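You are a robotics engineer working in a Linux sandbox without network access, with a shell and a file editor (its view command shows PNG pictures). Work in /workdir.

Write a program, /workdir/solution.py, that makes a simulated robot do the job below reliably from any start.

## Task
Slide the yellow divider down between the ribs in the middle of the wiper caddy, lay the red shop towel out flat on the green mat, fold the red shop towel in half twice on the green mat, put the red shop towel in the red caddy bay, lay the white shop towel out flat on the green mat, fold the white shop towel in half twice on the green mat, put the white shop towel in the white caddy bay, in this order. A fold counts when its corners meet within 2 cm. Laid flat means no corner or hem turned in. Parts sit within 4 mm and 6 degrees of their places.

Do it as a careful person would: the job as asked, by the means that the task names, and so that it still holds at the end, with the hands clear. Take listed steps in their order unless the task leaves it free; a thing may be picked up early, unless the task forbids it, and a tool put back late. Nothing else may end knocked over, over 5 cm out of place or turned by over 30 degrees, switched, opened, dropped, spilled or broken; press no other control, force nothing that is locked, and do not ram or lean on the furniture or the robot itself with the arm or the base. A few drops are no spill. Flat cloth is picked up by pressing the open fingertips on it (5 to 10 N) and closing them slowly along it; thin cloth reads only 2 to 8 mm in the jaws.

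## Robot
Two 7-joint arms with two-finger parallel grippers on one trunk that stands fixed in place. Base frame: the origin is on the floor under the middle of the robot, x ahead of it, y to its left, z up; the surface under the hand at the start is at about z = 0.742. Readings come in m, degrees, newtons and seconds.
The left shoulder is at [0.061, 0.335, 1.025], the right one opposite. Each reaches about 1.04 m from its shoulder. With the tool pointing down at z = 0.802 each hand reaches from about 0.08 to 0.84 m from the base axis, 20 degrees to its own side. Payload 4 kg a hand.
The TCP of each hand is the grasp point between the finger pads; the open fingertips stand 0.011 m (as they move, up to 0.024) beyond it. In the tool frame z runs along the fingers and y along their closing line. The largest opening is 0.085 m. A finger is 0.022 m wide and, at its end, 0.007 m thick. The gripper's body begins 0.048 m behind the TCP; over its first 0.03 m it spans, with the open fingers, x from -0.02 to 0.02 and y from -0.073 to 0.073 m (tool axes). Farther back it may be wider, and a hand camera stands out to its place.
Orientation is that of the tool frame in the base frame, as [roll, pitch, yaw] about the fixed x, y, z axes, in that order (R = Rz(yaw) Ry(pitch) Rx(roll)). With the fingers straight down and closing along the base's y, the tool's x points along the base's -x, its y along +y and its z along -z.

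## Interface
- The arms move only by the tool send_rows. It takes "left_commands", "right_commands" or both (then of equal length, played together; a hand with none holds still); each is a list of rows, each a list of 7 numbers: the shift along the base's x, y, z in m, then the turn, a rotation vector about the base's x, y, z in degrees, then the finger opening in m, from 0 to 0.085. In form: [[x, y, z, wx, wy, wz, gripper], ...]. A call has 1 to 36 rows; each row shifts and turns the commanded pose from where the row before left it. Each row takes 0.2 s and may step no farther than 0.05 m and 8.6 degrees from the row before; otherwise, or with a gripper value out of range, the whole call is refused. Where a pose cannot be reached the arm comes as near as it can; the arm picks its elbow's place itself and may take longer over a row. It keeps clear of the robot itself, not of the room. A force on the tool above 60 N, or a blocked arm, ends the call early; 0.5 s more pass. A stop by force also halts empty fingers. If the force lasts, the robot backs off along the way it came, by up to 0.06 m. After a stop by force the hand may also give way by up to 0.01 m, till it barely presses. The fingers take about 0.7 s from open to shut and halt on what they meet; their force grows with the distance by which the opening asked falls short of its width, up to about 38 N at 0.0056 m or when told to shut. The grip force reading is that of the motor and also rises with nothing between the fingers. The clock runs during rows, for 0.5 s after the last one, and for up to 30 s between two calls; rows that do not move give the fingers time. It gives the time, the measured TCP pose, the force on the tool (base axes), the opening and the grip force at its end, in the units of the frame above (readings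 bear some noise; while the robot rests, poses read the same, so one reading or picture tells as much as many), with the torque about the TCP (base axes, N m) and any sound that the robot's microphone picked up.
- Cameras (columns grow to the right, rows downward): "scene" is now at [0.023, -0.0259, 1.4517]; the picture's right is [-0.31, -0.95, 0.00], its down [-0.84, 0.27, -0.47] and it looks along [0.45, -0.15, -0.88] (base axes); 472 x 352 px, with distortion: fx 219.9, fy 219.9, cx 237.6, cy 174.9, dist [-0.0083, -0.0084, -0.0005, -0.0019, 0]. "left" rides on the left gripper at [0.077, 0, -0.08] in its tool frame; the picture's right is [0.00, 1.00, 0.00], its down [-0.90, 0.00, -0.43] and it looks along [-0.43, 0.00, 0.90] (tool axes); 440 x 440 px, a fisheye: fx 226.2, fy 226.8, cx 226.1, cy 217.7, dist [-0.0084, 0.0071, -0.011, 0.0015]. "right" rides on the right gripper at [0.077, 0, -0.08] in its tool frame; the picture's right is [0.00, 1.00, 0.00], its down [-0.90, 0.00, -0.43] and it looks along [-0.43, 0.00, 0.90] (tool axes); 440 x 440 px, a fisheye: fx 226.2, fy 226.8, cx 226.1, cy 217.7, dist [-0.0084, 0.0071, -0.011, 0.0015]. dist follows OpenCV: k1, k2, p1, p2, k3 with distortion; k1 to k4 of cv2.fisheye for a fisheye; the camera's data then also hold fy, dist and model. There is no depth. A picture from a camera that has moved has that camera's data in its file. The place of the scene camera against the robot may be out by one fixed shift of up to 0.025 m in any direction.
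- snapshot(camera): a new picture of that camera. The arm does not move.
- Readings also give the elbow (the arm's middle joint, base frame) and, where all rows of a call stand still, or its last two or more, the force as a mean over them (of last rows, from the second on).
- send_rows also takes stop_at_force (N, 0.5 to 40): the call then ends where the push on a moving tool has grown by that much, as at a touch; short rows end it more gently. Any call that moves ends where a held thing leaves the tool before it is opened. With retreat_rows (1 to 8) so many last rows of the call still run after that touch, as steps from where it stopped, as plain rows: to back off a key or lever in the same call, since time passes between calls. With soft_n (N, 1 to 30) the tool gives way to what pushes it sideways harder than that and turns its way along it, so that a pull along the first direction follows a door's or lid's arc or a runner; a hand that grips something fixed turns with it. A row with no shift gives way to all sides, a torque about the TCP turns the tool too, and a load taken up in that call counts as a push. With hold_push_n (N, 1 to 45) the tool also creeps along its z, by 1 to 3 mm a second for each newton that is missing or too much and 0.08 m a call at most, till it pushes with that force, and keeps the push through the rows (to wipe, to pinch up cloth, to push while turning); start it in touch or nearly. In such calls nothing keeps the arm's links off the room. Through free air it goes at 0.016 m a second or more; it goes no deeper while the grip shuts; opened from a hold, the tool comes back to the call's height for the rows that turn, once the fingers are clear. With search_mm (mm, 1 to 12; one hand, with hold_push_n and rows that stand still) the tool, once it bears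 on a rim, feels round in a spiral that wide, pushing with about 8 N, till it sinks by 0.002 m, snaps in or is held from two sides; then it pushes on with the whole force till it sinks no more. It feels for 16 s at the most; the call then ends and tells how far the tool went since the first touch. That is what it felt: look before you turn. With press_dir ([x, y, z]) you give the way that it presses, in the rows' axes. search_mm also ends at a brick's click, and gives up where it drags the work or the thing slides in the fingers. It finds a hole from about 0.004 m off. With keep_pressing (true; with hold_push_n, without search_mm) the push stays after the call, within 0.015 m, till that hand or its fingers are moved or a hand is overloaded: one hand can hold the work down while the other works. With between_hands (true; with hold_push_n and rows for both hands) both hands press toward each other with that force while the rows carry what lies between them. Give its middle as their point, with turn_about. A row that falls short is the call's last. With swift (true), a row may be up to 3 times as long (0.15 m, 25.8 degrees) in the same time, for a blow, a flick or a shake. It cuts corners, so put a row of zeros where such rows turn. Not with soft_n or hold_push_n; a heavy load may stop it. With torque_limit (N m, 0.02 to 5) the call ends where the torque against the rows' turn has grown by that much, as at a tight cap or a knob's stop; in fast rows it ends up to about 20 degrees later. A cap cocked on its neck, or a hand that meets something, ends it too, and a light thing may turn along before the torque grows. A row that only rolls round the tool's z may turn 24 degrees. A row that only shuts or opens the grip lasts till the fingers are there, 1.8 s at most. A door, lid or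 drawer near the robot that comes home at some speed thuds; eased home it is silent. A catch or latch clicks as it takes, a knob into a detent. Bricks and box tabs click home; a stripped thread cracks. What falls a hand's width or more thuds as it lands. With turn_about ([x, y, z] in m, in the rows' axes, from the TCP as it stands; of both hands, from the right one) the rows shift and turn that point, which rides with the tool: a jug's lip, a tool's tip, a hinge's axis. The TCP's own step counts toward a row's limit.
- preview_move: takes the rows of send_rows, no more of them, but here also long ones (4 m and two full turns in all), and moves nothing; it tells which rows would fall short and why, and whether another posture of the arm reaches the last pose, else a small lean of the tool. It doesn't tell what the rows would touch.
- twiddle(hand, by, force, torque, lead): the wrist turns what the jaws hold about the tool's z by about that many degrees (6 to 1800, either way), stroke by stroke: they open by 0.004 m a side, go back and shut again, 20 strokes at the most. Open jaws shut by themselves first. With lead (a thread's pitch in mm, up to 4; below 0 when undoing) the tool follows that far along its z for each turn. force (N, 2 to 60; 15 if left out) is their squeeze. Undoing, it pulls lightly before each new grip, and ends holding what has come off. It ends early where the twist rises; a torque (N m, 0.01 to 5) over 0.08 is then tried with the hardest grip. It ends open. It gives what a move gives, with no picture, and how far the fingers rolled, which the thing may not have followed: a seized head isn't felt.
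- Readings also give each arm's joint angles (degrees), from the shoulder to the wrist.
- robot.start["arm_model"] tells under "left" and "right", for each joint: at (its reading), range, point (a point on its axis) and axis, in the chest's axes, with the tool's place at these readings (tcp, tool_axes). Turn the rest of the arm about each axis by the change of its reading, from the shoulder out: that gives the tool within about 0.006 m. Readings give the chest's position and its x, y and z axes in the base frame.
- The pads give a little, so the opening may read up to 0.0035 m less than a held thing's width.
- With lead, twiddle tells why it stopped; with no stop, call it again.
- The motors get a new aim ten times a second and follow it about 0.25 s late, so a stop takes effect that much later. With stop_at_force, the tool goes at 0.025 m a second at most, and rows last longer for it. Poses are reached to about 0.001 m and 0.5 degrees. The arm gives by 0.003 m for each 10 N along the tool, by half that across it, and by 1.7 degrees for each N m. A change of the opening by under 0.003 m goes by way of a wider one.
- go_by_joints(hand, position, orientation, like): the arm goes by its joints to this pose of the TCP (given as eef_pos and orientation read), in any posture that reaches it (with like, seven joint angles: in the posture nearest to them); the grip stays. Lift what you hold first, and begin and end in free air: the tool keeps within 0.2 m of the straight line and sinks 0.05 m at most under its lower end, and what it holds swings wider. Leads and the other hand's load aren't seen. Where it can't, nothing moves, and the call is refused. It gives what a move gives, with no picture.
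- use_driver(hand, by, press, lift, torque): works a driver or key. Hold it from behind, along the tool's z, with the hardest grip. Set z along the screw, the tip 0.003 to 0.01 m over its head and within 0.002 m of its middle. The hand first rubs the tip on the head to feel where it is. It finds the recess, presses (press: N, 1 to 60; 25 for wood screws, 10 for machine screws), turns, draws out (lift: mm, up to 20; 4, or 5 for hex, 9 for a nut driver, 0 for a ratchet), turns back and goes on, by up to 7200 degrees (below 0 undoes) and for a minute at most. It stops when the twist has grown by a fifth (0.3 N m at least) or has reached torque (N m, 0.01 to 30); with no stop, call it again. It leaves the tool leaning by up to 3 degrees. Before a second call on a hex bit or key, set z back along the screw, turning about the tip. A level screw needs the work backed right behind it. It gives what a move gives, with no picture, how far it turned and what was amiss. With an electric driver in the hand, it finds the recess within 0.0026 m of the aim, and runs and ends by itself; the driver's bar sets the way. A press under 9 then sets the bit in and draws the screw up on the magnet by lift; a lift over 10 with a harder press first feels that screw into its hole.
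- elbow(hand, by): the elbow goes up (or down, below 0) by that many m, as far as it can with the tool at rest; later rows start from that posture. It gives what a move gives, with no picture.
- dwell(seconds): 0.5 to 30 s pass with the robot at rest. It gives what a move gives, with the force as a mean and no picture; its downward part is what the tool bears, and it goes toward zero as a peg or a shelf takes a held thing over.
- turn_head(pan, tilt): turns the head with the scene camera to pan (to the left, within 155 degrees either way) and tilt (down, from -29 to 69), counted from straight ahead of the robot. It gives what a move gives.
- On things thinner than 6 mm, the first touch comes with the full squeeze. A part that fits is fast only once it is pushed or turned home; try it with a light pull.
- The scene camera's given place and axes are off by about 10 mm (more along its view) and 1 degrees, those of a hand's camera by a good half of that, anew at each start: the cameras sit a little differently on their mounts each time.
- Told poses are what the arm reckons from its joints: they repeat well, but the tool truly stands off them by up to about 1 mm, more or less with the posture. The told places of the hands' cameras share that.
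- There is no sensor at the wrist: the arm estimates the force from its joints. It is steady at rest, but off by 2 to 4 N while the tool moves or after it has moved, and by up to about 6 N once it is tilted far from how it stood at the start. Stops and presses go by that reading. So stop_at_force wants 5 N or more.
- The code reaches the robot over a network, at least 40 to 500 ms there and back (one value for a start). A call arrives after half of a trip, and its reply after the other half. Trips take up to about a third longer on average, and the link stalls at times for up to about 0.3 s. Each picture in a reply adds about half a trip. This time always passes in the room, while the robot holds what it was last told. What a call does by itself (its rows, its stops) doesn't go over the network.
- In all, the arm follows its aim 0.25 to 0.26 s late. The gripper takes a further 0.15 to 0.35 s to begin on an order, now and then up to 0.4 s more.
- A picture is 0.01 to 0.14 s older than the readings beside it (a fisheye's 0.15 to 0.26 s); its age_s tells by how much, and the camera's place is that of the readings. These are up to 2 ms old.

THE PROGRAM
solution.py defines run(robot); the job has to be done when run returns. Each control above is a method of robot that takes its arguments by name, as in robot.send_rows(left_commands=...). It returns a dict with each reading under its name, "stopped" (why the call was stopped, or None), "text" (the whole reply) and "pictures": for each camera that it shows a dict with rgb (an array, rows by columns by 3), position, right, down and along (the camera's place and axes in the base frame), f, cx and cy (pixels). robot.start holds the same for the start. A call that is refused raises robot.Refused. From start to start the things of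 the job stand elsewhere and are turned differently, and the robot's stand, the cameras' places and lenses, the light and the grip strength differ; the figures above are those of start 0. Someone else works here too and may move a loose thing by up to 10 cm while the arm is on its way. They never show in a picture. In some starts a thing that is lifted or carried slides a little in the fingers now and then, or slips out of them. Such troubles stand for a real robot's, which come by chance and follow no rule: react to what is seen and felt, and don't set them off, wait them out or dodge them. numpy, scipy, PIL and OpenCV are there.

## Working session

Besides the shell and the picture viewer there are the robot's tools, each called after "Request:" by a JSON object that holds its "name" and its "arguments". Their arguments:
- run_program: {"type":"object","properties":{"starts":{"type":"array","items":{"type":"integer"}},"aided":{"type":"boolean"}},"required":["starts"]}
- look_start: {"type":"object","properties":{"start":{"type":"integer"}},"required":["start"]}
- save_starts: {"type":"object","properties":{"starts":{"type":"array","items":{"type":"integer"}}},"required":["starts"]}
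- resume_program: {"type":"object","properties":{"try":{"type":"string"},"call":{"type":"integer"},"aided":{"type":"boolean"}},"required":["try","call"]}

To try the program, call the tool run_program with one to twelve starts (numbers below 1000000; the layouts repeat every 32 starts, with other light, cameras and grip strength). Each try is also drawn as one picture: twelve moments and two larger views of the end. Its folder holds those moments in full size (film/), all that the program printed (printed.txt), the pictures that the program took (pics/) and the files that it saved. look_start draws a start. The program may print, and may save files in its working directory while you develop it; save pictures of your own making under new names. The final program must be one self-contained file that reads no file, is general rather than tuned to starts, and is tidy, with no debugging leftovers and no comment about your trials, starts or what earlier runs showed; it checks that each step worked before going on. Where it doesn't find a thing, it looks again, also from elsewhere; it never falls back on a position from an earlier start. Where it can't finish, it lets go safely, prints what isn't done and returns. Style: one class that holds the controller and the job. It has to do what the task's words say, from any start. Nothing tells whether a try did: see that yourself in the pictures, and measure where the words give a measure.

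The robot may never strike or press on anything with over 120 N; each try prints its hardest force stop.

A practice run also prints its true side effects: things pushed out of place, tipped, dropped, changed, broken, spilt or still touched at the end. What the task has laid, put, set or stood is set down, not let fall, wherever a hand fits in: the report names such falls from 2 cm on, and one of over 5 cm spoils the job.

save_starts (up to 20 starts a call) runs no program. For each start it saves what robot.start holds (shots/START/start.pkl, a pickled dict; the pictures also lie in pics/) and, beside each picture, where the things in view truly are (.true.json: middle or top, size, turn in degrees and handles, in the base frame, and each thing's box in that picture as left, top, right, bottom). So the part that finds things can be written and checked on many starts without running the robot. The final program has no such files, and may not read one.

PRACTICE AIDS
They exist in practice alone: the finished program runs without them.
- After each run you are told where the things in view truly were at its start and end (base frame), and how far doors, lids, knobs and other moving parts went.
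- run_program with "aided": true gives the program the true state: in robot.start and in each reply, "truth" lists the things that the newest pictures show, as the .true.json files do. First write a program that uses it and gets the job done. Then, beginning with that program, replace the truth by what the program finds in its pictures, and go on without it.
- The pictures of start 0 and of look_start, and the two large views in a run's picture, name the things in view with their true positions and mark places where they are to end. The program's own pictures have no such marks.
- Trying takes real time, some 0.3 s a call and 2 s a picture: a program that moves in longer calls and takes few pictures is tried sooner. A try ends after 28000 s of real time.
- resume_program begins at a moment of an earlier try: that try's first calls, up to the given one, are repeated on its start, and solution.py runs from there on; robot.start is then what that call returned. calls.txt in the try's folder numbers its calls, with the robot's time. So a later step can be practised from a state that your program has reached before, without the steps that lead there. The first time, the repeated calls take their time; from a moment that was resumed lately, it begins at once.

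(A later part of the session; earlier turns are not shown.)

```bash
cd /workdir; cat src/20_camera.py src/30_mat.py src/50_towel.py
```

```text
    # ------------------------------------------------------------------ cameras

    def shoot(self, camera):
        return self.view_of(camera, self.robot.snapshot(camera=camera)["pictures"][camera])

    def view_of(self, camera, picture):
        """A picture with its camera's place, the pixels that show the room, and their tints."""
        view = dict(picture, camera=camera,
                    axes=np.array([picture["right"], picture["down"], picture["along"]], float))
        rgb = cv2.GaussianBlur(np.asarray(picture["rgb"], np.float32), (0, 0), 0.7)
        rows, columns = np.indices(rgb.shape[:2])
        free = np.ones(rgb.shape[:2], bool)
        if camera != "scene":
            aside, gap = np.abs(columns - picture["cx"]), self.gap(camera)
            free = (rows < 243) | ((aside < max(1300 * gap - 50, 600 * gap - 8)) & (rows < 345))
            free |= (aside > 48 + 950 * gap) & (rows < 285)
            free &= np.hypot(columns - picture["cx"], rows - picture["cy"]) < 240
        free[:2], free[-2:], free[:, :2], free[:, -2:] = False, False, False, False
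        view["image"], view["free"] = rgb, free
        view["table"] = self.table_colour(view)
        return view

    @staticmethod
    def tint(rgb):
        logs = np.log(np.maximum(rgb, 0.0) + 3.0)
        return logs[..., [0, 2]] - logs[..., [1]]

    def table_colour(self, view):
        """The table top's colour in this picture, the reference for all other colours."""
        rgb = view["image"][view["free"] & (view["image"][..., 1] > 50)]
        tints, centre = self.tint(rgb), TABLE_TINT
        for radius in (0.2, 0.12, 0.08):
            near = np.linalg.norm(tints - centre, axis=1) < radius
            if near.sum() < 200:
                return 130.0 * np.exp([centre[0], 0.0, centre[1]])
            centre = np.median(tints[near], axis=0)
        return np.median(rgb[near], axis=0)

    def placed(self, view, error=None):
        """The camera's place and axes, with the error of its mount taken out."""
        if error is None:
            error = self.mount_error.get(view["camera"], np.zeros(6))
        return (view["position"] + error[:3] @ view["axes"],
                Rotation.from_rotvec(error[3:]).as_matrix() @ view["axes"])

    def project(self, view, points):
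        position, axes = self.placed(view)
        x, y, z = np.moveaxis((np.asarray(points, float) - position) @ axes.T, -1, 0)
        k = view["dist"]
        if view["model"] == "fisheye":
            radius = np.hypot(x, y) + 1e-12
            angle = np.arctan2(radius, z)
            scale = angle * np.polyval([k[3], k[2], k[1], k[0], 1.0], angle ** 2) / radius
        else:
            z = np.maximum(z, 1e-6)
            scale = np.polyval([k[1], k[0], 1.0], np.minimum((x * x + y * y) / z ** 2, 2.5)) / z
        return np.stack([view["cx"] + view["f"] * x * scale, view["cy"] + view["fy"] * y * scale], -1)

    def rays(self, view, pixels, error=None):
        """The place of a hand's camera and the directions in which it sees these pixels."""
        position, axes = self.placed(view, error)
        offset = (np.asarray(pixels, float) - [view["cx"], view["cy"]]) / [view["f"], view["fy"]]
        radius = np.linalg.norm(offset, axis=-1, keepdims=True) + 1e-12
        angle, k = radius, view["dist"]
        for _ in range(5):
            angle = radius / np.polyval([k[3], k[2], k[1], k[0], 1.0], angle ** 2)
        return position, np.concatenate([offset / radius * np.sin(angle), np.cos(angle)], -1) @ axes

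    def on_level(self, view, pixels, z, error=None):
        position, directions = self.rays(view, pixels, error)
        return position[:2] + directions[..., :2] * (z - position[2]) / directions[..., 2:]

    @staticmethod
    def read(view, pixels):
        """Colours (over the table's) at a 2D array of pixels, and where they show the room."""
        u, v = np.moveaxis(pixels.astype(np.float32), -1, 0)
        rgb = cv2.remap(view["image"], u, v, cv2.INTER_LINEAR)
        seen = cv2.remap(view["free"].astype(np.uint8), u, v, cv2.INTER_NEAREST) > 0
        return rgb * (130.0 / view["table"]), seen

    def sample(self, view, points):
        return self.read(view, self.project(view, points))

    def top_view(self, view, centre, half, z, cell):
        """The picture as a map of the level z: its colours, what is seen, and the cells' places."""
        steps = np.arange(-half, half, cell)
        places = np.stack(np.meshgrid(centre[0] + steps, centre[1] + steps, indexing="ij"), -1)
        rgb, seen = self.sample(view, np.dstack([places, np.full(places.shape[:2], z)]))
        return rgb, seen, places

    def mask_of(self, rgb, colour):
        tints = self.tint(rgb)
        nearest = np.argmin([np.linalg.norm(tints - tint, axis=-1) for _, tint in TINTS], axis=0)
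        return np.array([name == colour for name, _ in TINTS])[nearest] & (rgb.max(axis=-1) > 40)

    @staticmethod
    def patches(mask, least=1):
        """The connected parts of a mask with their holes filled, the largest first."""
        contours, _ = cv2.findContours(mask.astype(np.uint8), cv2.RETR_EXTERNAL, cv2.CHAIN_APPROX_NONE)
        contours = sorted((c for c in contours if cv2.contourArea(c) >= least),
                          key=cv2.contourArea, reverse=True)
        return [cv2.drawContours(np.zeros(mask.shape, np.uint8), [c], -1, 1, -1) > 0 for c in contours]

    def box_of(self, points, near_turn=0.0):
        """Middle, size and turn of the least rectangle round the points, turned about as given."""
        _, _, turn = cv2.minAreaRect(np.asarray(points, np.float32) * 1000)
        turn = self.nearest_turn(turn, near_turn, 90.0)
        axes = np.array([self.unit(turn), self.unit(turn + 90)])
        low, high = (points @ axes.T).min(axis=0), (points @ axes.T).max(axis=0)
        return (low + high) / 2 @ axes, high - low, turn

    def sharpen(self, view, pixels, across):
        """Moves pixels along `across` onto the edge there. Gives those that lie on a clear edge,
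        and the colours beyond it."""
        across = across / (np.linalg.norm(across, axis=1, keepdims=True) + 1e-12)
        offsets = np.linspace(-4.0, 4.0, 33)
        rgb, seen = self.read(view, pixels[:, None] + offsets[:, None] * across[:, None])
        near, far = rgb[:, :4].mean(axis=1), rgb[:, -4:].mean(axis=1)
        contrast = np.linalg.norm(far - near, axis=1)
        clear = seen.all(axis=1) & (contrast > 25)
        share = np.einsum("ijk,ik->ij", rgb - near[:, None], far - near)[clear] / contrast[clear, None] ** 2
        crossing = [np.interp(0.5, np.maximum.accumulate(row), offsets) for row in share]
        return pixels[clear] + np.reshape(crossing, (-1, 1)) * across[clear], far[clear]

    def border(self, view, mask, every=1):
        """The pixels on the outer border of a mask of the picture, and the colours beyond them."""
        contours, _ = cv2.findContours(mask.astype(np.uint8), cv2.RETR_EXTERNAL, cv2.CHAIN_APPROX_NONE)
        pixels = [contour[::every, 0] for contour in contours if len(contour) > 12]
        if not pixels:
            return np.zeros((0, 2)), np.zeros((0, 3))
        u, v = np.vstack(pixels).T
        down, right = np.gradient(cv2.GaussianBlur(mask.astype(np.float32), (0, 0), 2.0))
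        return self.sharpen(view, np.stack([u, v], -1).astype(float), -np.stack([right[v, u], down[v, u]], -1))

    def coloured(self, view, colour):
        """The mask of the picture's pixels that have this colour."""
        return self.mask_of(view["image"] * (130.0 / view["table"]), colour) & view["free"]

    def outside_box(self, points, box, size):
        """How far level points lie outside a rectangle (x, y, turn); below 0 inside it."""
        axes = np.array([self.unit(box[2]), self.unit(box[2] + 90)])
        return (np.abs((points - box[:2]) @ axes.T) - np.asarray(size) / 2).max(axis=-1)

    def looking_at(self, hand, target, height, yaw=None):
        """The pose whose camera stands `height` above the mat's level, over the target."""
        yaw = 90.0 * SIDE[hand] if yaw is None else yaw
        at = np.asarray(target[:2]) + (0.077 - 0.03 * height) * self.unit(yaw)
        return self.reach(hand, [*at, MAT_Z + height - 0.08], yaw, OPEN, pivot=height - 0.08)

    def look(self, hand, pose):
        self.fly(settle=2, **{hand: pose, OTHER[hand]: self.parking(OTHER[hand])})
        return self.shoot(hand)

    # ------------------------------------------------------------------ the mat

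    def mat_in(self, view):
        """Middle and turn of the green patch that best matches the mat, or None."""
        cell = 0.005
        rgb, seen, places = self.top_view(view, (0.6, 0.0), 0.7, MAT_Z, cell)
        table = self.mask_of(rgb, "table") & seen
        for patch in self.patches(self.mask_of(rgb, "green") & seen, 0.4 * MAT_SIZE.prod() / cell ** 2):
            middle, size, turn = self.box_of(places[patch])
            rim = (cv2.dilate(patch.astype(np.uint8), np.ones((7, 7))) > 0) & ~patch & seen
            if np.abs(size - MAT_SIZE).max() < 0.05 and table[rim].mean() > 0.4:
                return np.r_[middle, turn]
        return None

    def find_mat(self):
        for camera in ("scene", "right", "left"):
            self.mat = self.mat_in(self.view_of(camera, self.robot.start["pictures"][camera]))
            if self.mat is not None:
                return
        for hand, y in itertools.product(("right", "left"), (0.1, -0.05, 0.3)):
            self.fly(**{hand: self.looking_at(hand, (0.52, y * SIDE[hand]), 0.42),
                        OTHER[hand]: self.parking(OTHER[hand])})
            for camera in (hand, "scene"):
                self.mat = self.mat_in(self.shoot(camera))
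                if self.mat is not None:
                    return
        raise RuntimeError("the green mat was not found")

    def on_mat(self, ahead, left):
        return self.mat[:2] + ahead * self.unit(self.mat[2]) + left * self.unit(self.mat[2] + 90)

    def search(self, finder, name, views=()):
        """What `finder` finds in these views or, failing that, in new ones from all round the mat."""
        for view in views:
            found = finder(view)
            if found is not None:
                return found
        for hand, ahead, aside, yaw in (("right", 0.05, 0.0, 0), ("right", 0.05, 0.3, 90),
                                        ("left", 0.05, 0.3, 90), ("right", 0.2, 0.1, 90),
                                        ("left", 0.2, 0.1, 90), ("left", -0.05, 0.0, 0)):
            pose = self.looking_at(hand, self.on_mat(ahead, aside * SIDE[hand]), 0.38, yaw * SIDE[hand])
            found = finder(self.look(hand, pose))
            if found is not None:
                return found
        raise RuntimeError(f"the {name} was not found")

    def look_down_on(self, place, height, finder, name):
        """Looks from above at a thing thought to be there, and follows it if it is elsewhere."""
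        for _ in range(3):
            hand = "right" if place[1] < self.mat[1] + 0.15 else "left"
            view = self.look(hand, self.looking_at(hand, place, height))
            found = self.search(finder, name, [view])
            seen_at = np.atleast_2d(found[0] if isinstance(found, tuple) else found)[:, :2].mean(axis=0)
            if np.linalg.norm(seen_at - place[:2]) < 0.17 * height:
                break
            place = seen_at
        return view, found

    def calibrate(self, hand):
        """Finds how the hand's camera sits on its mount, from several views of the mat's edges."""
        views = []
        for yaw, height, ahead, aside in ((0, 0.33, -0.03, 0.03), (170, 0.3, -0.02, 0.05),
                                          (130, 0.22, -0.1, 0.12), (90, 0.33, 0.0, 0.03)):
            pose = self.looking_at(hand, self.on_mat(ahead, aside * SIDE[hand]), height, yaw * SIDE[hand])
            views.append(self.look(hand, pose))
            if len(views) == 1 and self.mat_in(views[0]) is not None:
                self.mat = self.mat_in(views[0])
        self.fit_mount(hand, views)
        self.survey += views

    def fit_mount(self, hand, views):
        edges = []
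        for view in views:
            pixels, beyond = self.border(view, self.coloured(view, "green"), every=6)
            edges.append(pixels[self.mask_of(beyond, "table")])

        def off_edge(guess):
            points = [self.on_level(view, pixels, MAT_Z, guess[:6]) for view, pixels in zip(views, edges)]
            return self.outside_box(np.vstack(points), guess[6:9], guess[9:])

        guess = np.r_[self.mount_error[hand], self.mat, MAT_SIZE]
        for span in (0.04, 0.004):
            near = np.abs(off_edge(guess)) < span
            if near.sum() < 150:
                raise RuntimeError("too little of the mat's edge was seen")
            fit = least_squares(lambda x: 1000 * np.r_[off_edge(x)[near], 0.05 * x[:3], 0.03 * x[3:6],
                                                       3.0 * (x[9:] - MAT_SIZE)],
                                guess, loss="soft_l1", f_scale=0.4, x_scale="jac")
            guess = fit.x
        self.mount_error[hand], self.mat = guess[:6], guess[6:9]

    # ------------------------------------------------------------------ seeing the towels

    def towel_in(self, view, colour):
        """The outline of the towel that lies on the table or the mat, or None."""
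        cell = 0.002
        rgb, seen, places = self.top_view(view, self.on_mat(0.1, 0.15), 0.55, MAT_Z + 0.002, cell)
        bare = (self.mask_of(rgb, "table") | self.mask_of(rgb, "green")) & seen
        room = np.zeros(seen.shape, np.uint8)
        for patch in self.patches(cv2.erode(bare.astype(np.uint8), np.ones((3, 3))))[:1]:
            cv2.fillConvexPoly(room, cv2.convexHull(cv2.findNonZero(patch.astype(np.uint8))), 1)
        room = seen & (room > 0)
        if self.caddy is not None:
            away = self.unit(self.nearest_turn(self.caddy[2] + 90, self.bearing(self.caddy[:2] - self.mat[:2]), 180))
            room &= self.outside_box(places - 0.15 * away, self.caddy, CADDY_SIZE + 0.3) > 0.006
        cloth = (self.mask_of(rgb, colour) & room).astype(np.uint8)
        cloth = cv2.morphologyEx(cloth, cv2.MORPH_CLOSE, np.ones((3, 3)))
        cloth = cv2.morphologyEx(cloth, cv2.MORPH_OPEN, np.ones((2, 2)), anchor=(0, 0))
        for patch in self.patches(cloth, 0.008 / cell ** 2):
            rim = (cv2.dilate(patch.astype(np.uint8), np.ones((9, 9))) > 0) & ~patch
            if bare[rim].mean() > 0.5 and cloth[patch].mean() > 0.75 and patch.sum() * cell ** 2 < 0.11:
                return self.outline_of(view, patch, places)
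        return None

    def outline_of(self, view, patch, places):
        """The border of a patch of the top view, each point moved onto the edge in the picture."""
        contour = cv2.findContours(patch.astype(np.uint8), cv2.RETR_EXTERNAL, cv2.CHAIN_APPROX_NONE)[0][0]
        points = places[contour[:, 0, 1], contour[:, 0, 0]]
        along = np.roll(points, -3, axis=0) - np.roll(points, 3, axis=0)
        across = along[:, ::-1] * [1.0, -1.0] / (np.linalg.norm(along, axis=1, keepdims=True) + 1e-9)
        offsets = np.linspace(-0.007, 0.007, 29)
        probes = points[:, None] + offsets[:, None] * across[:, None]
        rgb, _ = self.sample(view, np.dstack([probes, np.full(probes.shape[:2], MAT_Z + 0.002)]))
        near, far = rgb[:, :3].mean(axis=1), rgb[:, -3:].mean(axis=1)
        share = np.einsum("ijk,ik->ij", rgb - near[:, None], far - near) / (np.sum((far - near) ** 2, axis=1) + 1e-6)[:, None]
        shifts = [np.interp(0.5, np.maximum.accumulate(row), offsets) for row in share]
        return gaussian_filter1d(points + np.clip(shifts, -0.004, 0.004)[:, None] * across, 0.7, axis=0, mode="wrap")

    def locate_towel(self, colour, place=None):
        """The towel's outline, seen from above."""
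        def finder(view):
            return self.towel_in(view, colour)

        if place is None:
            place = self.search(finder, colour + " towel", self.survey[::-1]).mean(axis=0)
        return self.look_down_on(place, 0.38, finder, colour + " towel")[1]

    @staticmethod
    def area_of(outline):
        return cv2.contourArea(np.float32(outline * 1000)) * 1e-6

    @staticmethod
    def depth_in(outline, point):
        """How far a point lies inside an outline."""
        return cv2.pointPolygonTest(np.float32(outline * 1000), (1000 * float(point[0]), 1000 * float(point[1])), True) / 1000

    def corners_of(self, outline):
        """The largest quadrilateral in the outline's hull: far left, near left, near right, far right."""
        hull = outline[cv2.convexHull(np.float32(outline * 1000), returnPoints=False)[:, 0]]
        spans = hull[None] - hull[:, None]
        areas = spans[:, :, None, 0] * spans[:, None, :, 1] - spans[:, :, None, 1] * spans[:, None, :, 0]
        first, third = np.unravel_index(np.argmax(np.ptp(areas, axis=2)), areas.shape[:2])
        corners = hull[[first, np.argmin(areas[first, third]), third, np.argmax(areas[first, third])]]
        return max((np.roll(corners, -k, axis=0) for k in range(4)),
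                   key=lambda c: (c[0] + c[1] - c[2] - c[3])[1] + (c[0] + c[3] - c[1] - c[2])[0])

    @staticmethod
    def sides_of(corners):
        return np.linalg.norm(corners - np.roll(corners, -1, axis=0), axis=1)

    def overhang(self, outline):
        """How far an outline stands out over the mat's edge."""
        return self.outside_box(outline, self.mat, MAT_SIZE).max()

    def tip_angles(self, outline):
        """The angle of the outline at each of its four corners; one that is turned in is blunt."""
        ahead, behind = np.roll(outline, 7, axis=0) - outline, np.roll(outline, -7, axis=0) - outline
        cosines = np.sum(ahead * behind, axis=1) / np.linalg.norm(ahead, axis=1) / np.linalg.norm(behind, axis=1)
        return np.degrees(np.arccos([cosines[np.linalg.norm(outline - corner, axis=1) < 0.008].max()
                                     for corner in self.corners_of(outline)]))

    def unevenness(self, outline):
        """How far the outline is from the whole square on the mat; up to 1 the towel lies flat."""
        return max((TOWEL_SIDE - self.sides_of(self.corners_of(outline)).min()) / 0.015,
                   (TOWEL_SIDE - np.sqrt(self.area_of(outline))) / 0.0095,
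                   (self.tip_angles(outline).max() - 90) / 28, 1.2 + self.overhang(outline) / 0.01)
```

```bash
cd /workdir; cat src/60_spread.py
```

```text
    # ------------------------------------------------------------------ pinching cloth

    def bite(self, outline, corner, outward, inward, tail):
        """Where the jaws' middle goes at a corner, with up to `tail` of cloth beyond the outer
        finger. The jaws close along `outward`, and `inward` leads from the corner along that hem."""
        offsets = np.arange(0.05, -0.15, -0.002)
        for aside in np.arange(0.009, 0.06, 0.003):
            on = np.array([self.depth_in(outline, corner + aside * inward + k * outward) > 0 for k in offsets])
            hem = int(np.argmax(on))
            spare = 0.002 * np.argmin(np.r_[on[hem:], False]) - PINCH_GAP - 0.006
            if spare >= 0.005:
                return corner + (aside + 0.004) * inward + (offsets[hem] - min(tail, spare) - PINCH_GAP / 2) * outward
        return corner + 0.025 * (inward - outward)

    @staticmethod
    def fingertip(gap):
        """How far the fingertips stand beyond the TCP at this opening."""
        return FINGERTIP - 0.013 * (gap / OPEN) ** 2.5

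    def tip_of(self, pose):
        return pose[:3] + self.rotation(pose).apply([0.0, 0.0, self.fingertip(pose[6])])

    def touching(self, hand, at, yaws, gap=PINCH_GAP, liked=0.0, tilt=(0.0, 0.0)):
        """The pose that sets both fingertips down at `at`. To reach it the hand may lean, but only
        about the jaws' closing line, since both fingers have to bear on the cloth."""
        poses = []
        for lean, yaw in itertools.product(sorted(range(-24, 46, 3), key=lambda lean: abs(lean - liked)), yaws):
            pose = np.r_[at, MAT_Z + 0.003, yaw, lean * self.unit(yaw) + tilt, gap]
            pose[:3] -= self.rotation(pose).apply([0.0, 0.0, self.fingertip(gap)])
            edge = np.clip(lean / 10, -1, 1) * FINGER_WIDTH / 2 * np.cos(np.radians(lean))
            pose[:3] += np.r_[-0.6 * edge * self.unit(yaw), FINGER_WIDTH / 2 * abs(np.sin(np.radians(lean)))]
            poses.append(pose)
        return min(poses, key=lambda pose: max(self.overreach(hand, pose), 0.003))

    def still_there(self, hand, colour, outline):
        """Whether the hand's camera sees the towel where its outline was."""
        rgb, seen, places = self.top_view(self.shoot(hand), self.aim[hand], 0.09, MAT_Z + 0.006, 0.004)
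        depth = np.apply_along_axis(lambda point: self.depth_in(outline, point), 2, places)
        bare = (self.mask_of(rgb, "table") | self.mask_of(rgb, "green"))[seen & (depth > 0.008)]
        cloth = self.mask_of(rgb, colour)[seen & (depth < -0.015) & (depth > -0.03)]
        return bare.sum() <= 0.1 * bare.size and cloth.sum() <= 0.35 * cloth.size

    def pinch(self, colour, outline, grasps, push=8.0, drift=(0.0, 0.0)):
        """Presses the open fingertips of one or both hands on the cloth and draws them together."""
        goals = {hand: self.altered(grasps[hand], by=[0.0, 0.0, 0.06]) if hand in grasps else self.parking(hand)
                 for hand in HANDS}
        self.fly(settle=1, **goals)
        if not self.still_there(next(iter(grasps)), colour, outline):
            raise RuntimeError(f"the {colour} towel was not where it had been seen")
        self.move({**{hand: self.altered(pose, by=[0.0, 0.0, 0.012]) for hand, pose in grasps.items()}, "step": 0.02},
                  {**grasps, "step": 0.006})
        self.squeeze(grasps, push, drift)
        if min(map(self.gap, grasps)) < 0.001:
            raise RuntimeError(f"a pinch on the {colour} towel caught nothing")

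    def squeeze(self, grasps, push, drift):
        """Shuts the jaws slowly while they press on the cloth, then eases off and grips firmly."""
        width = max(pose[6] for pose in grasps.values())
        for settle in (4, 1, 1):
            gap = max(map(self.gap, grasps))
            shift = np.asarray(drift) * gap / width
            legs = [{**self.raised(grasps, 0.0, gap), "rows": settle}]
            legs.append({**{hand: self.altered(self.aim[hand], by=shift, gap=0.0) for hand in grasps},
                         "rows": max(int(gap / SQUEEZE_STEP), 1), "ramp": True})
            if self.attempt(*legs, hold_push_n=push) or max(map(self.gap, grasps)) < 0.012:
                break
        eased = {hand: self.altered(self.aim[hand], z=self.measured(hand)[2] + 0.001, gap=0.0) for hand in grasps}
        self.let_go({**eased, "rows": 2})
        for _ in range(2):
            weak = [hand for hand in grasps if self.now[hand + "_grasp_force"] < 13]
            if weak:
                self.attempt({hand: self.altered(eased[hand], gap=self.gap(hand) + 0.0032) for hand in weak},
                             {**{hand: eased[hand] for hand in weak}, "rows": 3})
        for hand in grasps:
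            self.aim[hand][6] = 0.0

    def raised(self, hands, height, gap=None):
        return {hand: self.altered(self.aim[hand], by=[0.0, 0.0, height], gap=gap) for hand in hands}

    def carry(self, *legs):
        """Moves with cloth in the jaws, and checks that it is still there."""
        hands = [hand for hand in HANDS if any(hand in leg for leg in legs)]
        if not self.attempt(*legs) or min(map(self.gap, hands)) < 0.0008:
            raise RuntimeError(self.now["stopped"] or "the cloth could not be carried there")

    def let_go(self, *legs, **options):
        """Plays legs in which the jaws give up the cloth, also past a stop for that very reason."""
        for leg in legs:
            if not self.attempt(leg, **options) and "left the tool" in (self.now["stopped"] or ""):
                self.attempt(leg, **options)

    # ------------------------------------------------------------------ spreading with one hand

    def towel_place(self):
        """Where on the mat a flat towel is best in reach of both hands."""
        return self.on_mat(np.clip((0.533 - self.mat[0]) / 3, -0.015, 0.015), np.clip(-self.mat[1] / 5, 0.0, 0.028))

    def tip_grasp(self, hand, outline, tip, outward, inward):
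        outward = self.unit(self.bearing(outward))
        across = self.unit(self.nearest_turn(self.bearing(outward) + 90, self.bearing(inward), 180))
        yaws = [self.nearest_turn(self.bearing(outward) + 90, turn * SIDE[hand], 180) for turn in (80, 160)]
        return self.touching(hand, self.bite(outline, tip, outward, across, 0.006), yaws)

    def drag(self, colour, outline):
        """Draws the towel onto the mat by its leading corner, which pulls the hems there straight."""
        middle = outline.mean(axis=0)
        hand = "left" if middle[1] > self.mat[1] - 0.03 else "right"
        lead = -SIDE[hand] * self.unit(self.mat[2] + 90)
        way = 1 if (middle - self.mat[:2]) @ self.unit(self.mat[2]) < 0.08 else -1
        ahead = way * self.unit(self.mat[2])
        corner = max(self.corners_of(outline), key=lambda point: point @ (ahead + lead))
        outward = self.unit(self.bearing(corner - middle)) + 0.7 * lead
        self.pinch(colour, outline, {hand: self.tip_grasp(hand, outline, corner, outward, -ahead)})
        self.carry({**self.raised([hand], 0.05), "step": 0.025})
        end = self.towel_place() + (0.09 - 0.015 * way) * ahead + 0.115 * lead
        entry = end - 0.235 * lead + np.clip((self.aim[hand][:2] - end) @ ahead, -0.2, 0.0) * ahead
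        self.trail(hand, entry, 0.09, end)

    def shake_out(self, colour, outline, shunned):
        """Lifts the bunched towel by a tip till it hangs free, and trails it over the mat."""
        middle, choices = outline.mean(axis=0), []
        for hand, tip in itertools.product(HANDS, self.corners_of(outline)):
            grasp = self.tip_grasp(hand, outline, tip, tip - middle, self.mat[:2] - tip)
            score = np.linalg.norm(tip - middle) + (tip - middle) @ [-0.1, 0.1] + 0.02 * SIDE[hand]
            score -= 20 * self.overreach(hand, grasp) + max(self.overhang(tip[None]), 0.0)
            score -= 0.1 * sum(np.linalg.norm(tip - place) < 0.03 for place in shunned)
            choices.append((score, hand, grasp, tip))
        _, hand, grasp, tip = max(choices, key=lambda choice: choice[0])
        shunned.append(tip)
        self.pinch(colour, outline, {hand: grasp})
        self.carry({**self.raised([hand], 0.15), "step": 0.03})
        self.hang_and_trail(hand)

    def hang_and_trail(self, hand):
        start, end = (0.26, -0.16) if hand == "left" else (-0.18, 0.21)
        left = self.unit(self.mat[2] + 90)
        self.trail(hand, self.towel_place() + start * left, 0.39, self.towel_place() + end * left)

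    def trail(self, hand, entry, height, end):
        """Takes what the hand holds from over `entry` down to `end`, and lets it go there."""
        path = [[*entry, TOUCH_Z + height], [*(0.77 * end + 0.23 * entry), TOUCH_Z + 0.05], [*end, TOUCH_Z + 0.006]]
        self.attempt(*({hand: self.reach(hand, point, self.aim[hand][3], 0.0), "step": 0.035} for point in path))
        if self.aim[hand][2] > TOUCH_Z + 0.03:
            self.attempt({hand: self.reach(hand, path[-1], self.aim[hand][3], 0.0), "step": 0.035})
        self.let_go({**self.raised([hand], 0.0, PINCH_GAP), "rows": 3})

    # ------------------------------------------------------------------ spreading with both hands

    @staticmethod
    def splay(spacing):
        """How far both hands lean apart at this spacing, so that their cameras stay clear."""
        return np.clip((0.235 - spacing) / 0.0034, 0.0, 24.0)

    def pair_places(self, ahead, spacing):
        middle = self.towel_place() + ahead * self.unit(self.mat[2])
        return {hand: middle + SIDE[hand] * spacing / 2 * self.unit(self.mat[2] + 90) for hand in HANDS}

    def pair_at(self, ahead, height, spacing, tilt=0.0):
        """Both hands side by side, `ahead` of the middle of the towel's place and this high over it."""
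        yaws = {hand: self.mat[2] + 90 * SIDE[hand] for hand in HANDS}
        return {hand: self.reach(hand, [*at, TOUCH_Z + height], yaws[hand], 0.0,
                                 self.splay(spacing) * self.unit(yaws[hand]) + tilt * self.unit(self.mat[2]))
                for hand, at in self.pair_places(ahead, spacing).items()}

    def spacing_of(self, poses):
        """The distance between the fingertips of both hands in these poses."""
        return np.linalg.norm((self.tip_of(poses["left"]) - self.tip_of(poses["right"]))[:2])

    def hem_grasps(self, outline, ends, way):
        """The pinches at the left and right ends of a far hem (way 1) or a near one (way -1)."""
        along = self.bearing(ends[0] - ends[1])
        places = [self.bite(outline, end, way * self.unit(along - 90), -SIDE[hand] * self.unit(along), TAIL)
                  for hand, end in zip(HANDS, ends)]
        splay = self.splay(np.linalg.norm(places[0] - places[1]))
        return {hand: self.touching(hand, at, [along - 90 + 90 * SIDE[hand]], liked=splay)
                for hand, at in zip(HANDS, places)}

    def choose_hem(self, outline, liked, shunned):
        """The way, the grasps and the middle of the edge that both hands can best take, or None."""
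        choices = []
        for pair in itertools.combinations(self.corners_of(outline), 2):
            ends = np.array(sorted(pair, key=lambda point: -point[1]))
            along, length = self.bearing(ends[0] - ends[1]), np.linalg.norm(ends[0] - ends[1])
            if abs(along - 90) > 55 or length < 0.19 or self.overhang(ends) > 0.06:
                continue
            beyond = (outline - ends[0]) @ self.unit(along - 90)
            way = 1 if beyond.max() < -beyond.min() else -1
            grasps = self.hem_grasps(outline, ends, way)
            tried = sum(np.linalg.norm(ends.mean(axis=0) - place) < 0.03 for place in shunned)
            if tried < 2 and self.spacing_of(grasps) > 0.16 and max(self.overreach(hand, grasps[hand]) for hand in HANDS) < 0.004:
                cost = abs(along - 90) / 45 + (way != liked) + abs(length - TOWEL_SIDE) / 0.05 + 0.5 * tried
                choices.append((cost + (way * beyond).max() / 0.05, way, grasps, ends.mean(axis=0)))
        return min(choices, key=lambda choice: choice[0])[1:] if choices else None

    def hang_and_lay(self, colour, outline, way, grasps):
        """Lifts the towel by two corners till it hangs free, draws it taut and lays it down."""
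        spacing = self.spacing_of(grasps) - 0.012
        widest = TOWEL_SIDE - 0.023 if self.area_of(outline) > 0.8 * TOWEL_SIDE ** 2 else 0.36
        self.pinch(colour, outline, grasps)
        self.carry({**self.raised(HANDS, 0.03), "step": 0.015},
                   self.pair_at(0.0, 0.2, spacing), self.pair_at(-0.19 * way, 0.29, spacing), {"rows": 2})
        if spacing < widest:
            self.attempt({**self.pair_at(-0.19 * way, 0.29, widest), "step": 0.003}, stop_at_force=7)
        spacing = self.spacing_of(self.aim) - 0.005
        tilt, retreat = LANDING
        self.carry({**self.pair_at(-0.19 * way, 0.26, spacing), "step": 0.02},
                   {**self.pair_at(0.02 * way, 0.055, spacing, -tilt * way), "step": 0.03},
                   {**self.pair_at((0.087 - TAIL + retreat) * way, TAIL + 0.004, spacing, -tilt * way), "step": 0.015},
                   {"rows": 1}, {**self.pair_at((0.087 - TAIL) * way, 0.003, spacing, -tilt * way), "step": 0.008})
        self.stroke_out(way, spacing)

    def stroke_out(self, way, spacing):
        """Presses the pinched hem on the mat and draws its pleat flat between the parting fingers."""
        def pressing(ahead, gap, wider=0.0):
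            return {hand: self.touching(hand, at, [self.mat[2] + 90 * SIDE[hand]], gap, self.splay(spacing))
                    for hand, at in self.pair_places((ahead - TAIL) * way, spacing + wider).items()}

        self.carry(pressing(0.087, 0.0))
        self.attempt({**pressing(0.087, 0.0), "rows": 4}, {**pressing(0.125, 0.04, 0.003), "rows": 7, "ramp": True},
                     {**pressing(0.142, 0.068, 0.005), "rows": 6, "ramp": True}, {"rows": 2}, hold_push_n=7)
        self.let_go({**self.raised(HANDS, 0.03, 0.068), "step": 0.015})

    def pull_apart(self, ends, length):
        """Presses a fingertip on each end of a diagonal and draws it out to this length."""
        along = self.unit(self.bearing(ends[0] - ends[1]))
        stroke = (length - np.linalg.norm(ends[0] - ends[1])) / 2

        def tips(out, height=0.0):
            return {hand: self.reach(hand, [*(end + SIDE[hand] * (out - 0.033) * along), TOUCH_Z + height], 90 * SIDE[hand], 0.0)
                    for hand, end in zip(HANDS, ends)}

        self.fly(**tips(0.0, 0.025))
        self.move({**tips(0.0), "step": 0.01})
        self.attempt({**tips(0.0), "rows": 4}, {**tips(stroke + 0.003), "step": 0.003}, {"rows": 1},
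                     hold_push_n=8, press_dir=[0.0, 0.0, -1.0])
        self.move({**tips(stroke, -0.002)}, {**tips(stroke, 0.03), "step": 0.01})

    def square_up(self, colour, outline):
        """Draws out the short diagonal of a towel that lies askew; gives its new outline."""
        corners = self.corners_of(outline)
        short, long = sorted((corners[[0, 2]], corners[[1, 3]]), key=lambda ends: np.linalg.norm(ends[0] - ends[1]))
        if np.linalg.norm(long[0] - long[1]) - np.linalg.norm(short[0] - short[1]) < 0.012:
            return outline
        self.pull_apart(short, 0.428)
        return self.locate_towel(colour, outline.mean(axis=0))

    def give_up_cloth(self):
        """Lays down on the mat whatever cloth the hands hold, and opens them."""
        holding = [hand for hand in HANDS if self.aim[hand][6] == 0.0 and self.gap(hand) > 0.0008]
        raised = [hand for hand in holding if self.aim[hand][2] > TOUCH_Z + 0.05]
        if len(raised) == 1:
            hand, other = raised[0], OTHER[raised[0]]
            self.attempt({other: self.altered(self.aim[other], z=max(self.aim[other][2], TRAVEL_Z), gap=OPEN)})
            self.attempt({other: self.parking(other)})
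            self.hang_and_trail(hand)
        elif raised:
            self.attempt({**self.pair_at(0.08, 0.01, self.spacing_of(self.aim)), "step": 0.03})
        self.let_go({**{hand: self.altered(self.aim[hand], gap=max(self.aim[hand][6], PINCH_GAP))
                        for hand in HANDS}, "rows": 3})

    def spread(self, colour, place=None, way=1):
        """Lays the towel out flat on the mat and gives its outline."""
        shunned, best, idle = [], 0.0, 0
        for turn in range(24):
            outline = self.locate_towel(colour, place)
            if self.unevenness(outline) < 1.0 + 0.05 * max(turn - 8, 0):
                outline = self.square_up(colour, outline)
                if self.unevenness(outline) < 1.15 + 0.05 * max(turn - 8, 0):
                    return outline
            openness = self.area_of(outline) / TOWEL_SIDE ** 2
            idle = 0 if openness > min(best + 0.03, 0.75) else idle + 1
            best = max(best, openness)
            hem = self.choose_hem(outline, way, shunned) if idle < 4 else None
            try:
                if hem is not None:
                    shunned.append(hem[2])
                    self.hang_and_lay(colour, outline, *hem[:2])
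                elif self.overhang(outline.mean(axis=0)[None]) > 0.0:
                    self.drag(colour, outline)
                else:
                    best = 0.0
                    self.shake_out(colour, outline, shunned)
                place, way, shunned = self.towel_place(), 1 if hem is None else -hem[0], []
            except RuntimeError as trouble:
                print(f"Spreading the {colour} towel again: {trouble}")
                self.give_up_cloth()
                place = outline.mean(axis=0)
        raise RuntimeError(f"the {colour} towel could not be laid flat")
```

```bash
cd /workdir; cat src/70_fold.py
```

```text
    # ------------------------------------------------------------------ folding

    def bay(self, colour):
        return self.caddy[:2] + BAY_OFFSET * (1 if colour == "red" else -1) * self.unit(self.caddy[2])

    def strip_place(self, colour):
        """The middle and the bearing of the halved towel: in reach, and pointing at its bay."""
        bay = self.bay(colour)
        middle = self.on_mat(np.clip(np.clip(bay[0], 0.5, 0.57) - self.mat[0], -0.06, 0.05),
                             np.clip(-0.06 - self.mat[1], -0.025, 0.025))
        return middle, self.mat[2] + 90 + np.clip(130 * (bay[0] - middle[0]), -12.0, 20.0)

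    def fold_once(self, colour, outline):
        """Lifts the flat towel by its middle line and lays the halves down, hems away from the robot."""
        far_left, near_left, near_right, far_right = self.corners_of(outline)
        ends = (far_left + near_left) / 2, (far_right + near_right) / 2
        along = self.bearing(ends[0] - ends[1])
        grasps = {hand: self.touching(hand, end + (self.depth_in(outline, end) - 0.014) * SIDE[hand] * self.unit(along),
                                      [along - 90 + 90 * SIDE[hand]]) for hand, end in zip(HANDS, ends)}
        self.pinch(colour, outline, grasps, FOLD_PUSH)
        middle, along = self.strip_place(colour)
        heading, drop = self.unit(along + 90), (TOWEL_SIDE - PINCH_GAP) / 2
        fold = middle + (TOWEL_SIDE / 4 - PINCH_GAP / 2) * heading
        aside = (self.spacing_of(grasps) + 0.007) / 2 * self.unit(along)

        def poses(ahead, height, tilt, gap=0.0):
            return {hand: self.reach(hand, [*(fold + ahead * heading + SIDE[hand] * aside), TOUCH_Z + height],
                                     along - 90 + 90 * SIDE[hand], gap, tilt * heading) for hand in HANDS}

        self.carry({**self.raised(HANDS, drop + 0.015), "step": 0.02},
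                   {**poses(-drop - 0.022, drop + 0.03, 0), "step": 0.025}, {"rows": 3},
                   {**poses(-drop - 0.012, drop + 0.002, 0), "step": 0.02},
                   {**poses(-drop / 2, drop / 2 + 0.01, 15), "step": 0.015},
                   {**poses(-0.015, 0.025, 30), "step": 0.015}, {**poses(0.0, 0.006, 30), "step": 0.01})
        self.let_go({**poses(0.0, 0.009, 30, 0.021), "rows": 3, "ramp": True},
                    {**poses(0.028, 0.042, 30, 0.021), "step": 0.01})
        return self.locate_towel(colour, middle)

    def fold_again(self, colour, outline):
        """Takes the strip by its right end and turns that over onto the left end."""
        still, _, near, corner = self.corners_of(outline)
        way = self.bearing(still - corner)
        heading, out = self.unit(way), self.unit(way - 90)
        self.frame = still, way
        edge = corner + END_ASIDE * self.unit(self.bearing(near - corner))
        edge -= self.depth_in(outline, edge) * heading
        grasp = self.touching("right", edge + (END_GAP / 2 - END_BEYOND) * heading, [way - 270], END_GAP,
                              tilt=-END_LEAN * heading)
        self.pinch(colour, outline, {"right": grasp}, END_PUSH, END_DRIFT * (END_GAP / 2 - 0.003) * heading)
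        self.phase('pinched')
        start = self.tip_of(self.aim["right"])[:2]
        end = still + ((edge - corner) @ out + END_AIM[1]) * out + (END_AIM[0] + END_BEYOND - END_GAP) * heading

        def pose(share, height, tilt, gap=0.0, farther=0.0):
            at = start + share * (end - start) + farther * heading
            return {"right": self.reach("right", [*at, TOUCH_Z + height], way - 270, gap, tilt * END_TILT * heading)}

        self.carry({**pose(0.04, 0.025, 0), "step": 0.01}, {**pose(0.2, 0.7 * END_APEX, 0), "step": 0.015},
                   {**pose(0.45, END_APEX, 0.15), "step": 0.015})
        self.phase('top')
        self.carry({**pose(0.62, 0.9 * END_APEX, 0.5), "step": 0.015}, {**pose(0.85, 0.55 * END_APEX, 0.85), "step": 0.015},
                   {**pose(1.0, 0.012, 1.0), "step": 0.01})
        self.phase('laid')
        self.let_go({**pose(1.0, 0.02, 1.0, 0.04), "rows": 4, "ramp": True},
                    {**pose(1.0, 0.024, 1.0, 0.04, 0.03), "step": 0.008},
                    {**pose(1.0, 0.062, 0.7, 0.04, 0.045), "step": 0.01})
        self.close_look(colour, still - 0.05 * (heading + out), 'F2')
        self.jog(still, way)
        return self.close_look(colour, still - 0.05 * (heading + out), 'jogged')

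    def close_look(self, colour, place, tag):
        view, outline = self.look_down_on(place, 0.22, lambda view: self.towel_in(view, colour), colour + " towel")
        self.phase(tag, False)
        return outline

    def jog(self, corner, way):
        """Evens the stack's open corner by pushing at its two edges with the shut fingers."""
        heading, out = self.unit(way), self.unit(way - 90)
        for outward, inward, half in ((out, -heading, FINGER_WIDTH / 2), (heading, -out, 0.007)):
            def pose(beyond, height=0.0):
                at = corner + (beyond + half) * outward + 0.012 * inward
                return {"right": self.reach("right", [*at, TOUCH_Z + height], way - 270, 0.0)}

            self.fly(**pose(0.032, 0.02))
            self.move({**pose(0.032, -0.002), "step": 0.01})
            self.attempt({"right": self.aim["right"], "rows": 4}, hold_push_n=5)
            level = self.aim["right"][2] - pose(0.032)["right"][2]
            self.attempt({**pose(-JOG_DEPTH, level), "step": 0.005}, {"rows": 1},
                         {**pose(0.012, level + 0.002), "step": 0.005}, {**pose(0.012, 0.03), "step": 0.015})

    # ------------------------------------------------------------------ stowing

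    def stow(self, colour, outline):
        """Takes the folded towel by its last fold and draws it over the caddy's rim into its bay."""
        middle, size, turn = self.box_of(outline, self.strip_place(colour)[1] - 180)
        outward = self.unit(turn)
        edge = middle + size[0] / 2 * outward
        at = edge + (self.depth_in(outline, edge) + 0.008 - PINCH_GAP / 2) * outward
        grasp = self.touching("right", at, [turn - 90], tilt=3.0 * outward)
        self.pinch(colour, outline, {"right": grasp}, 12.0, -(PINCH_GAP / 2 - 0.003) * outward)
        self.phase('taken')
        heading = self.nearest_turn(self.caddy[2], -90.0, 90)

        def pose(at, way, height, tilt, gap=0.0):
            return {"right": self.reach("right", [*at, TOUCH_Z + height], way - 90, gap, tilt * self.unit(way))}

        def over_bay(ahead, *rest):
            return pose(self.bay(colour) + ahead * self.unit(heading), heading, *rest)

        start = self.tip_of(self.aim["right"])[:2] + 0.02 * outward
        legs = [{**pose(start, turn, 0.012, 30), "step": 0.01}]
        for point in np.linspace(start, self.bay(colour) - 0.175 * self.unit(heading), 9)[1:]:
            turn = self.nearest_turn(self.bearing(point - middle), turn)
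            middle = point - 0.08 * self.unit(turn)
            legs.append({**pose(point, turn, 0.012, 30), "step": 0.015})
        self.carry(*legs)
        self.phase('lined')
        self.carry({**over_bay(-0.15, 0.055, 30), "step": 0.015},
                   {**over_bay(-0.08, 0.055, 30), "step": 0.015}, {**over_bay(0.0, 0.045, 30), "step": 0.015},
                   {**over_bay(0.048, 0.02, 15), "step": 0.01}, {**over_bay(0.053, 0.008, 15), "step": 0.01})
        self.phase('in')
        self.let_go({**over_bay(0.053, 0.01, 15, 0.022), "rows": 3, "ramp": True},
                    {**over_bay(0.07, 0.06, 15, 0.022), "step": 0.01})
        self.look("right", self.looking_at("right", self.bay(colour), 0.22))
        self.phase('stowed', False)
```

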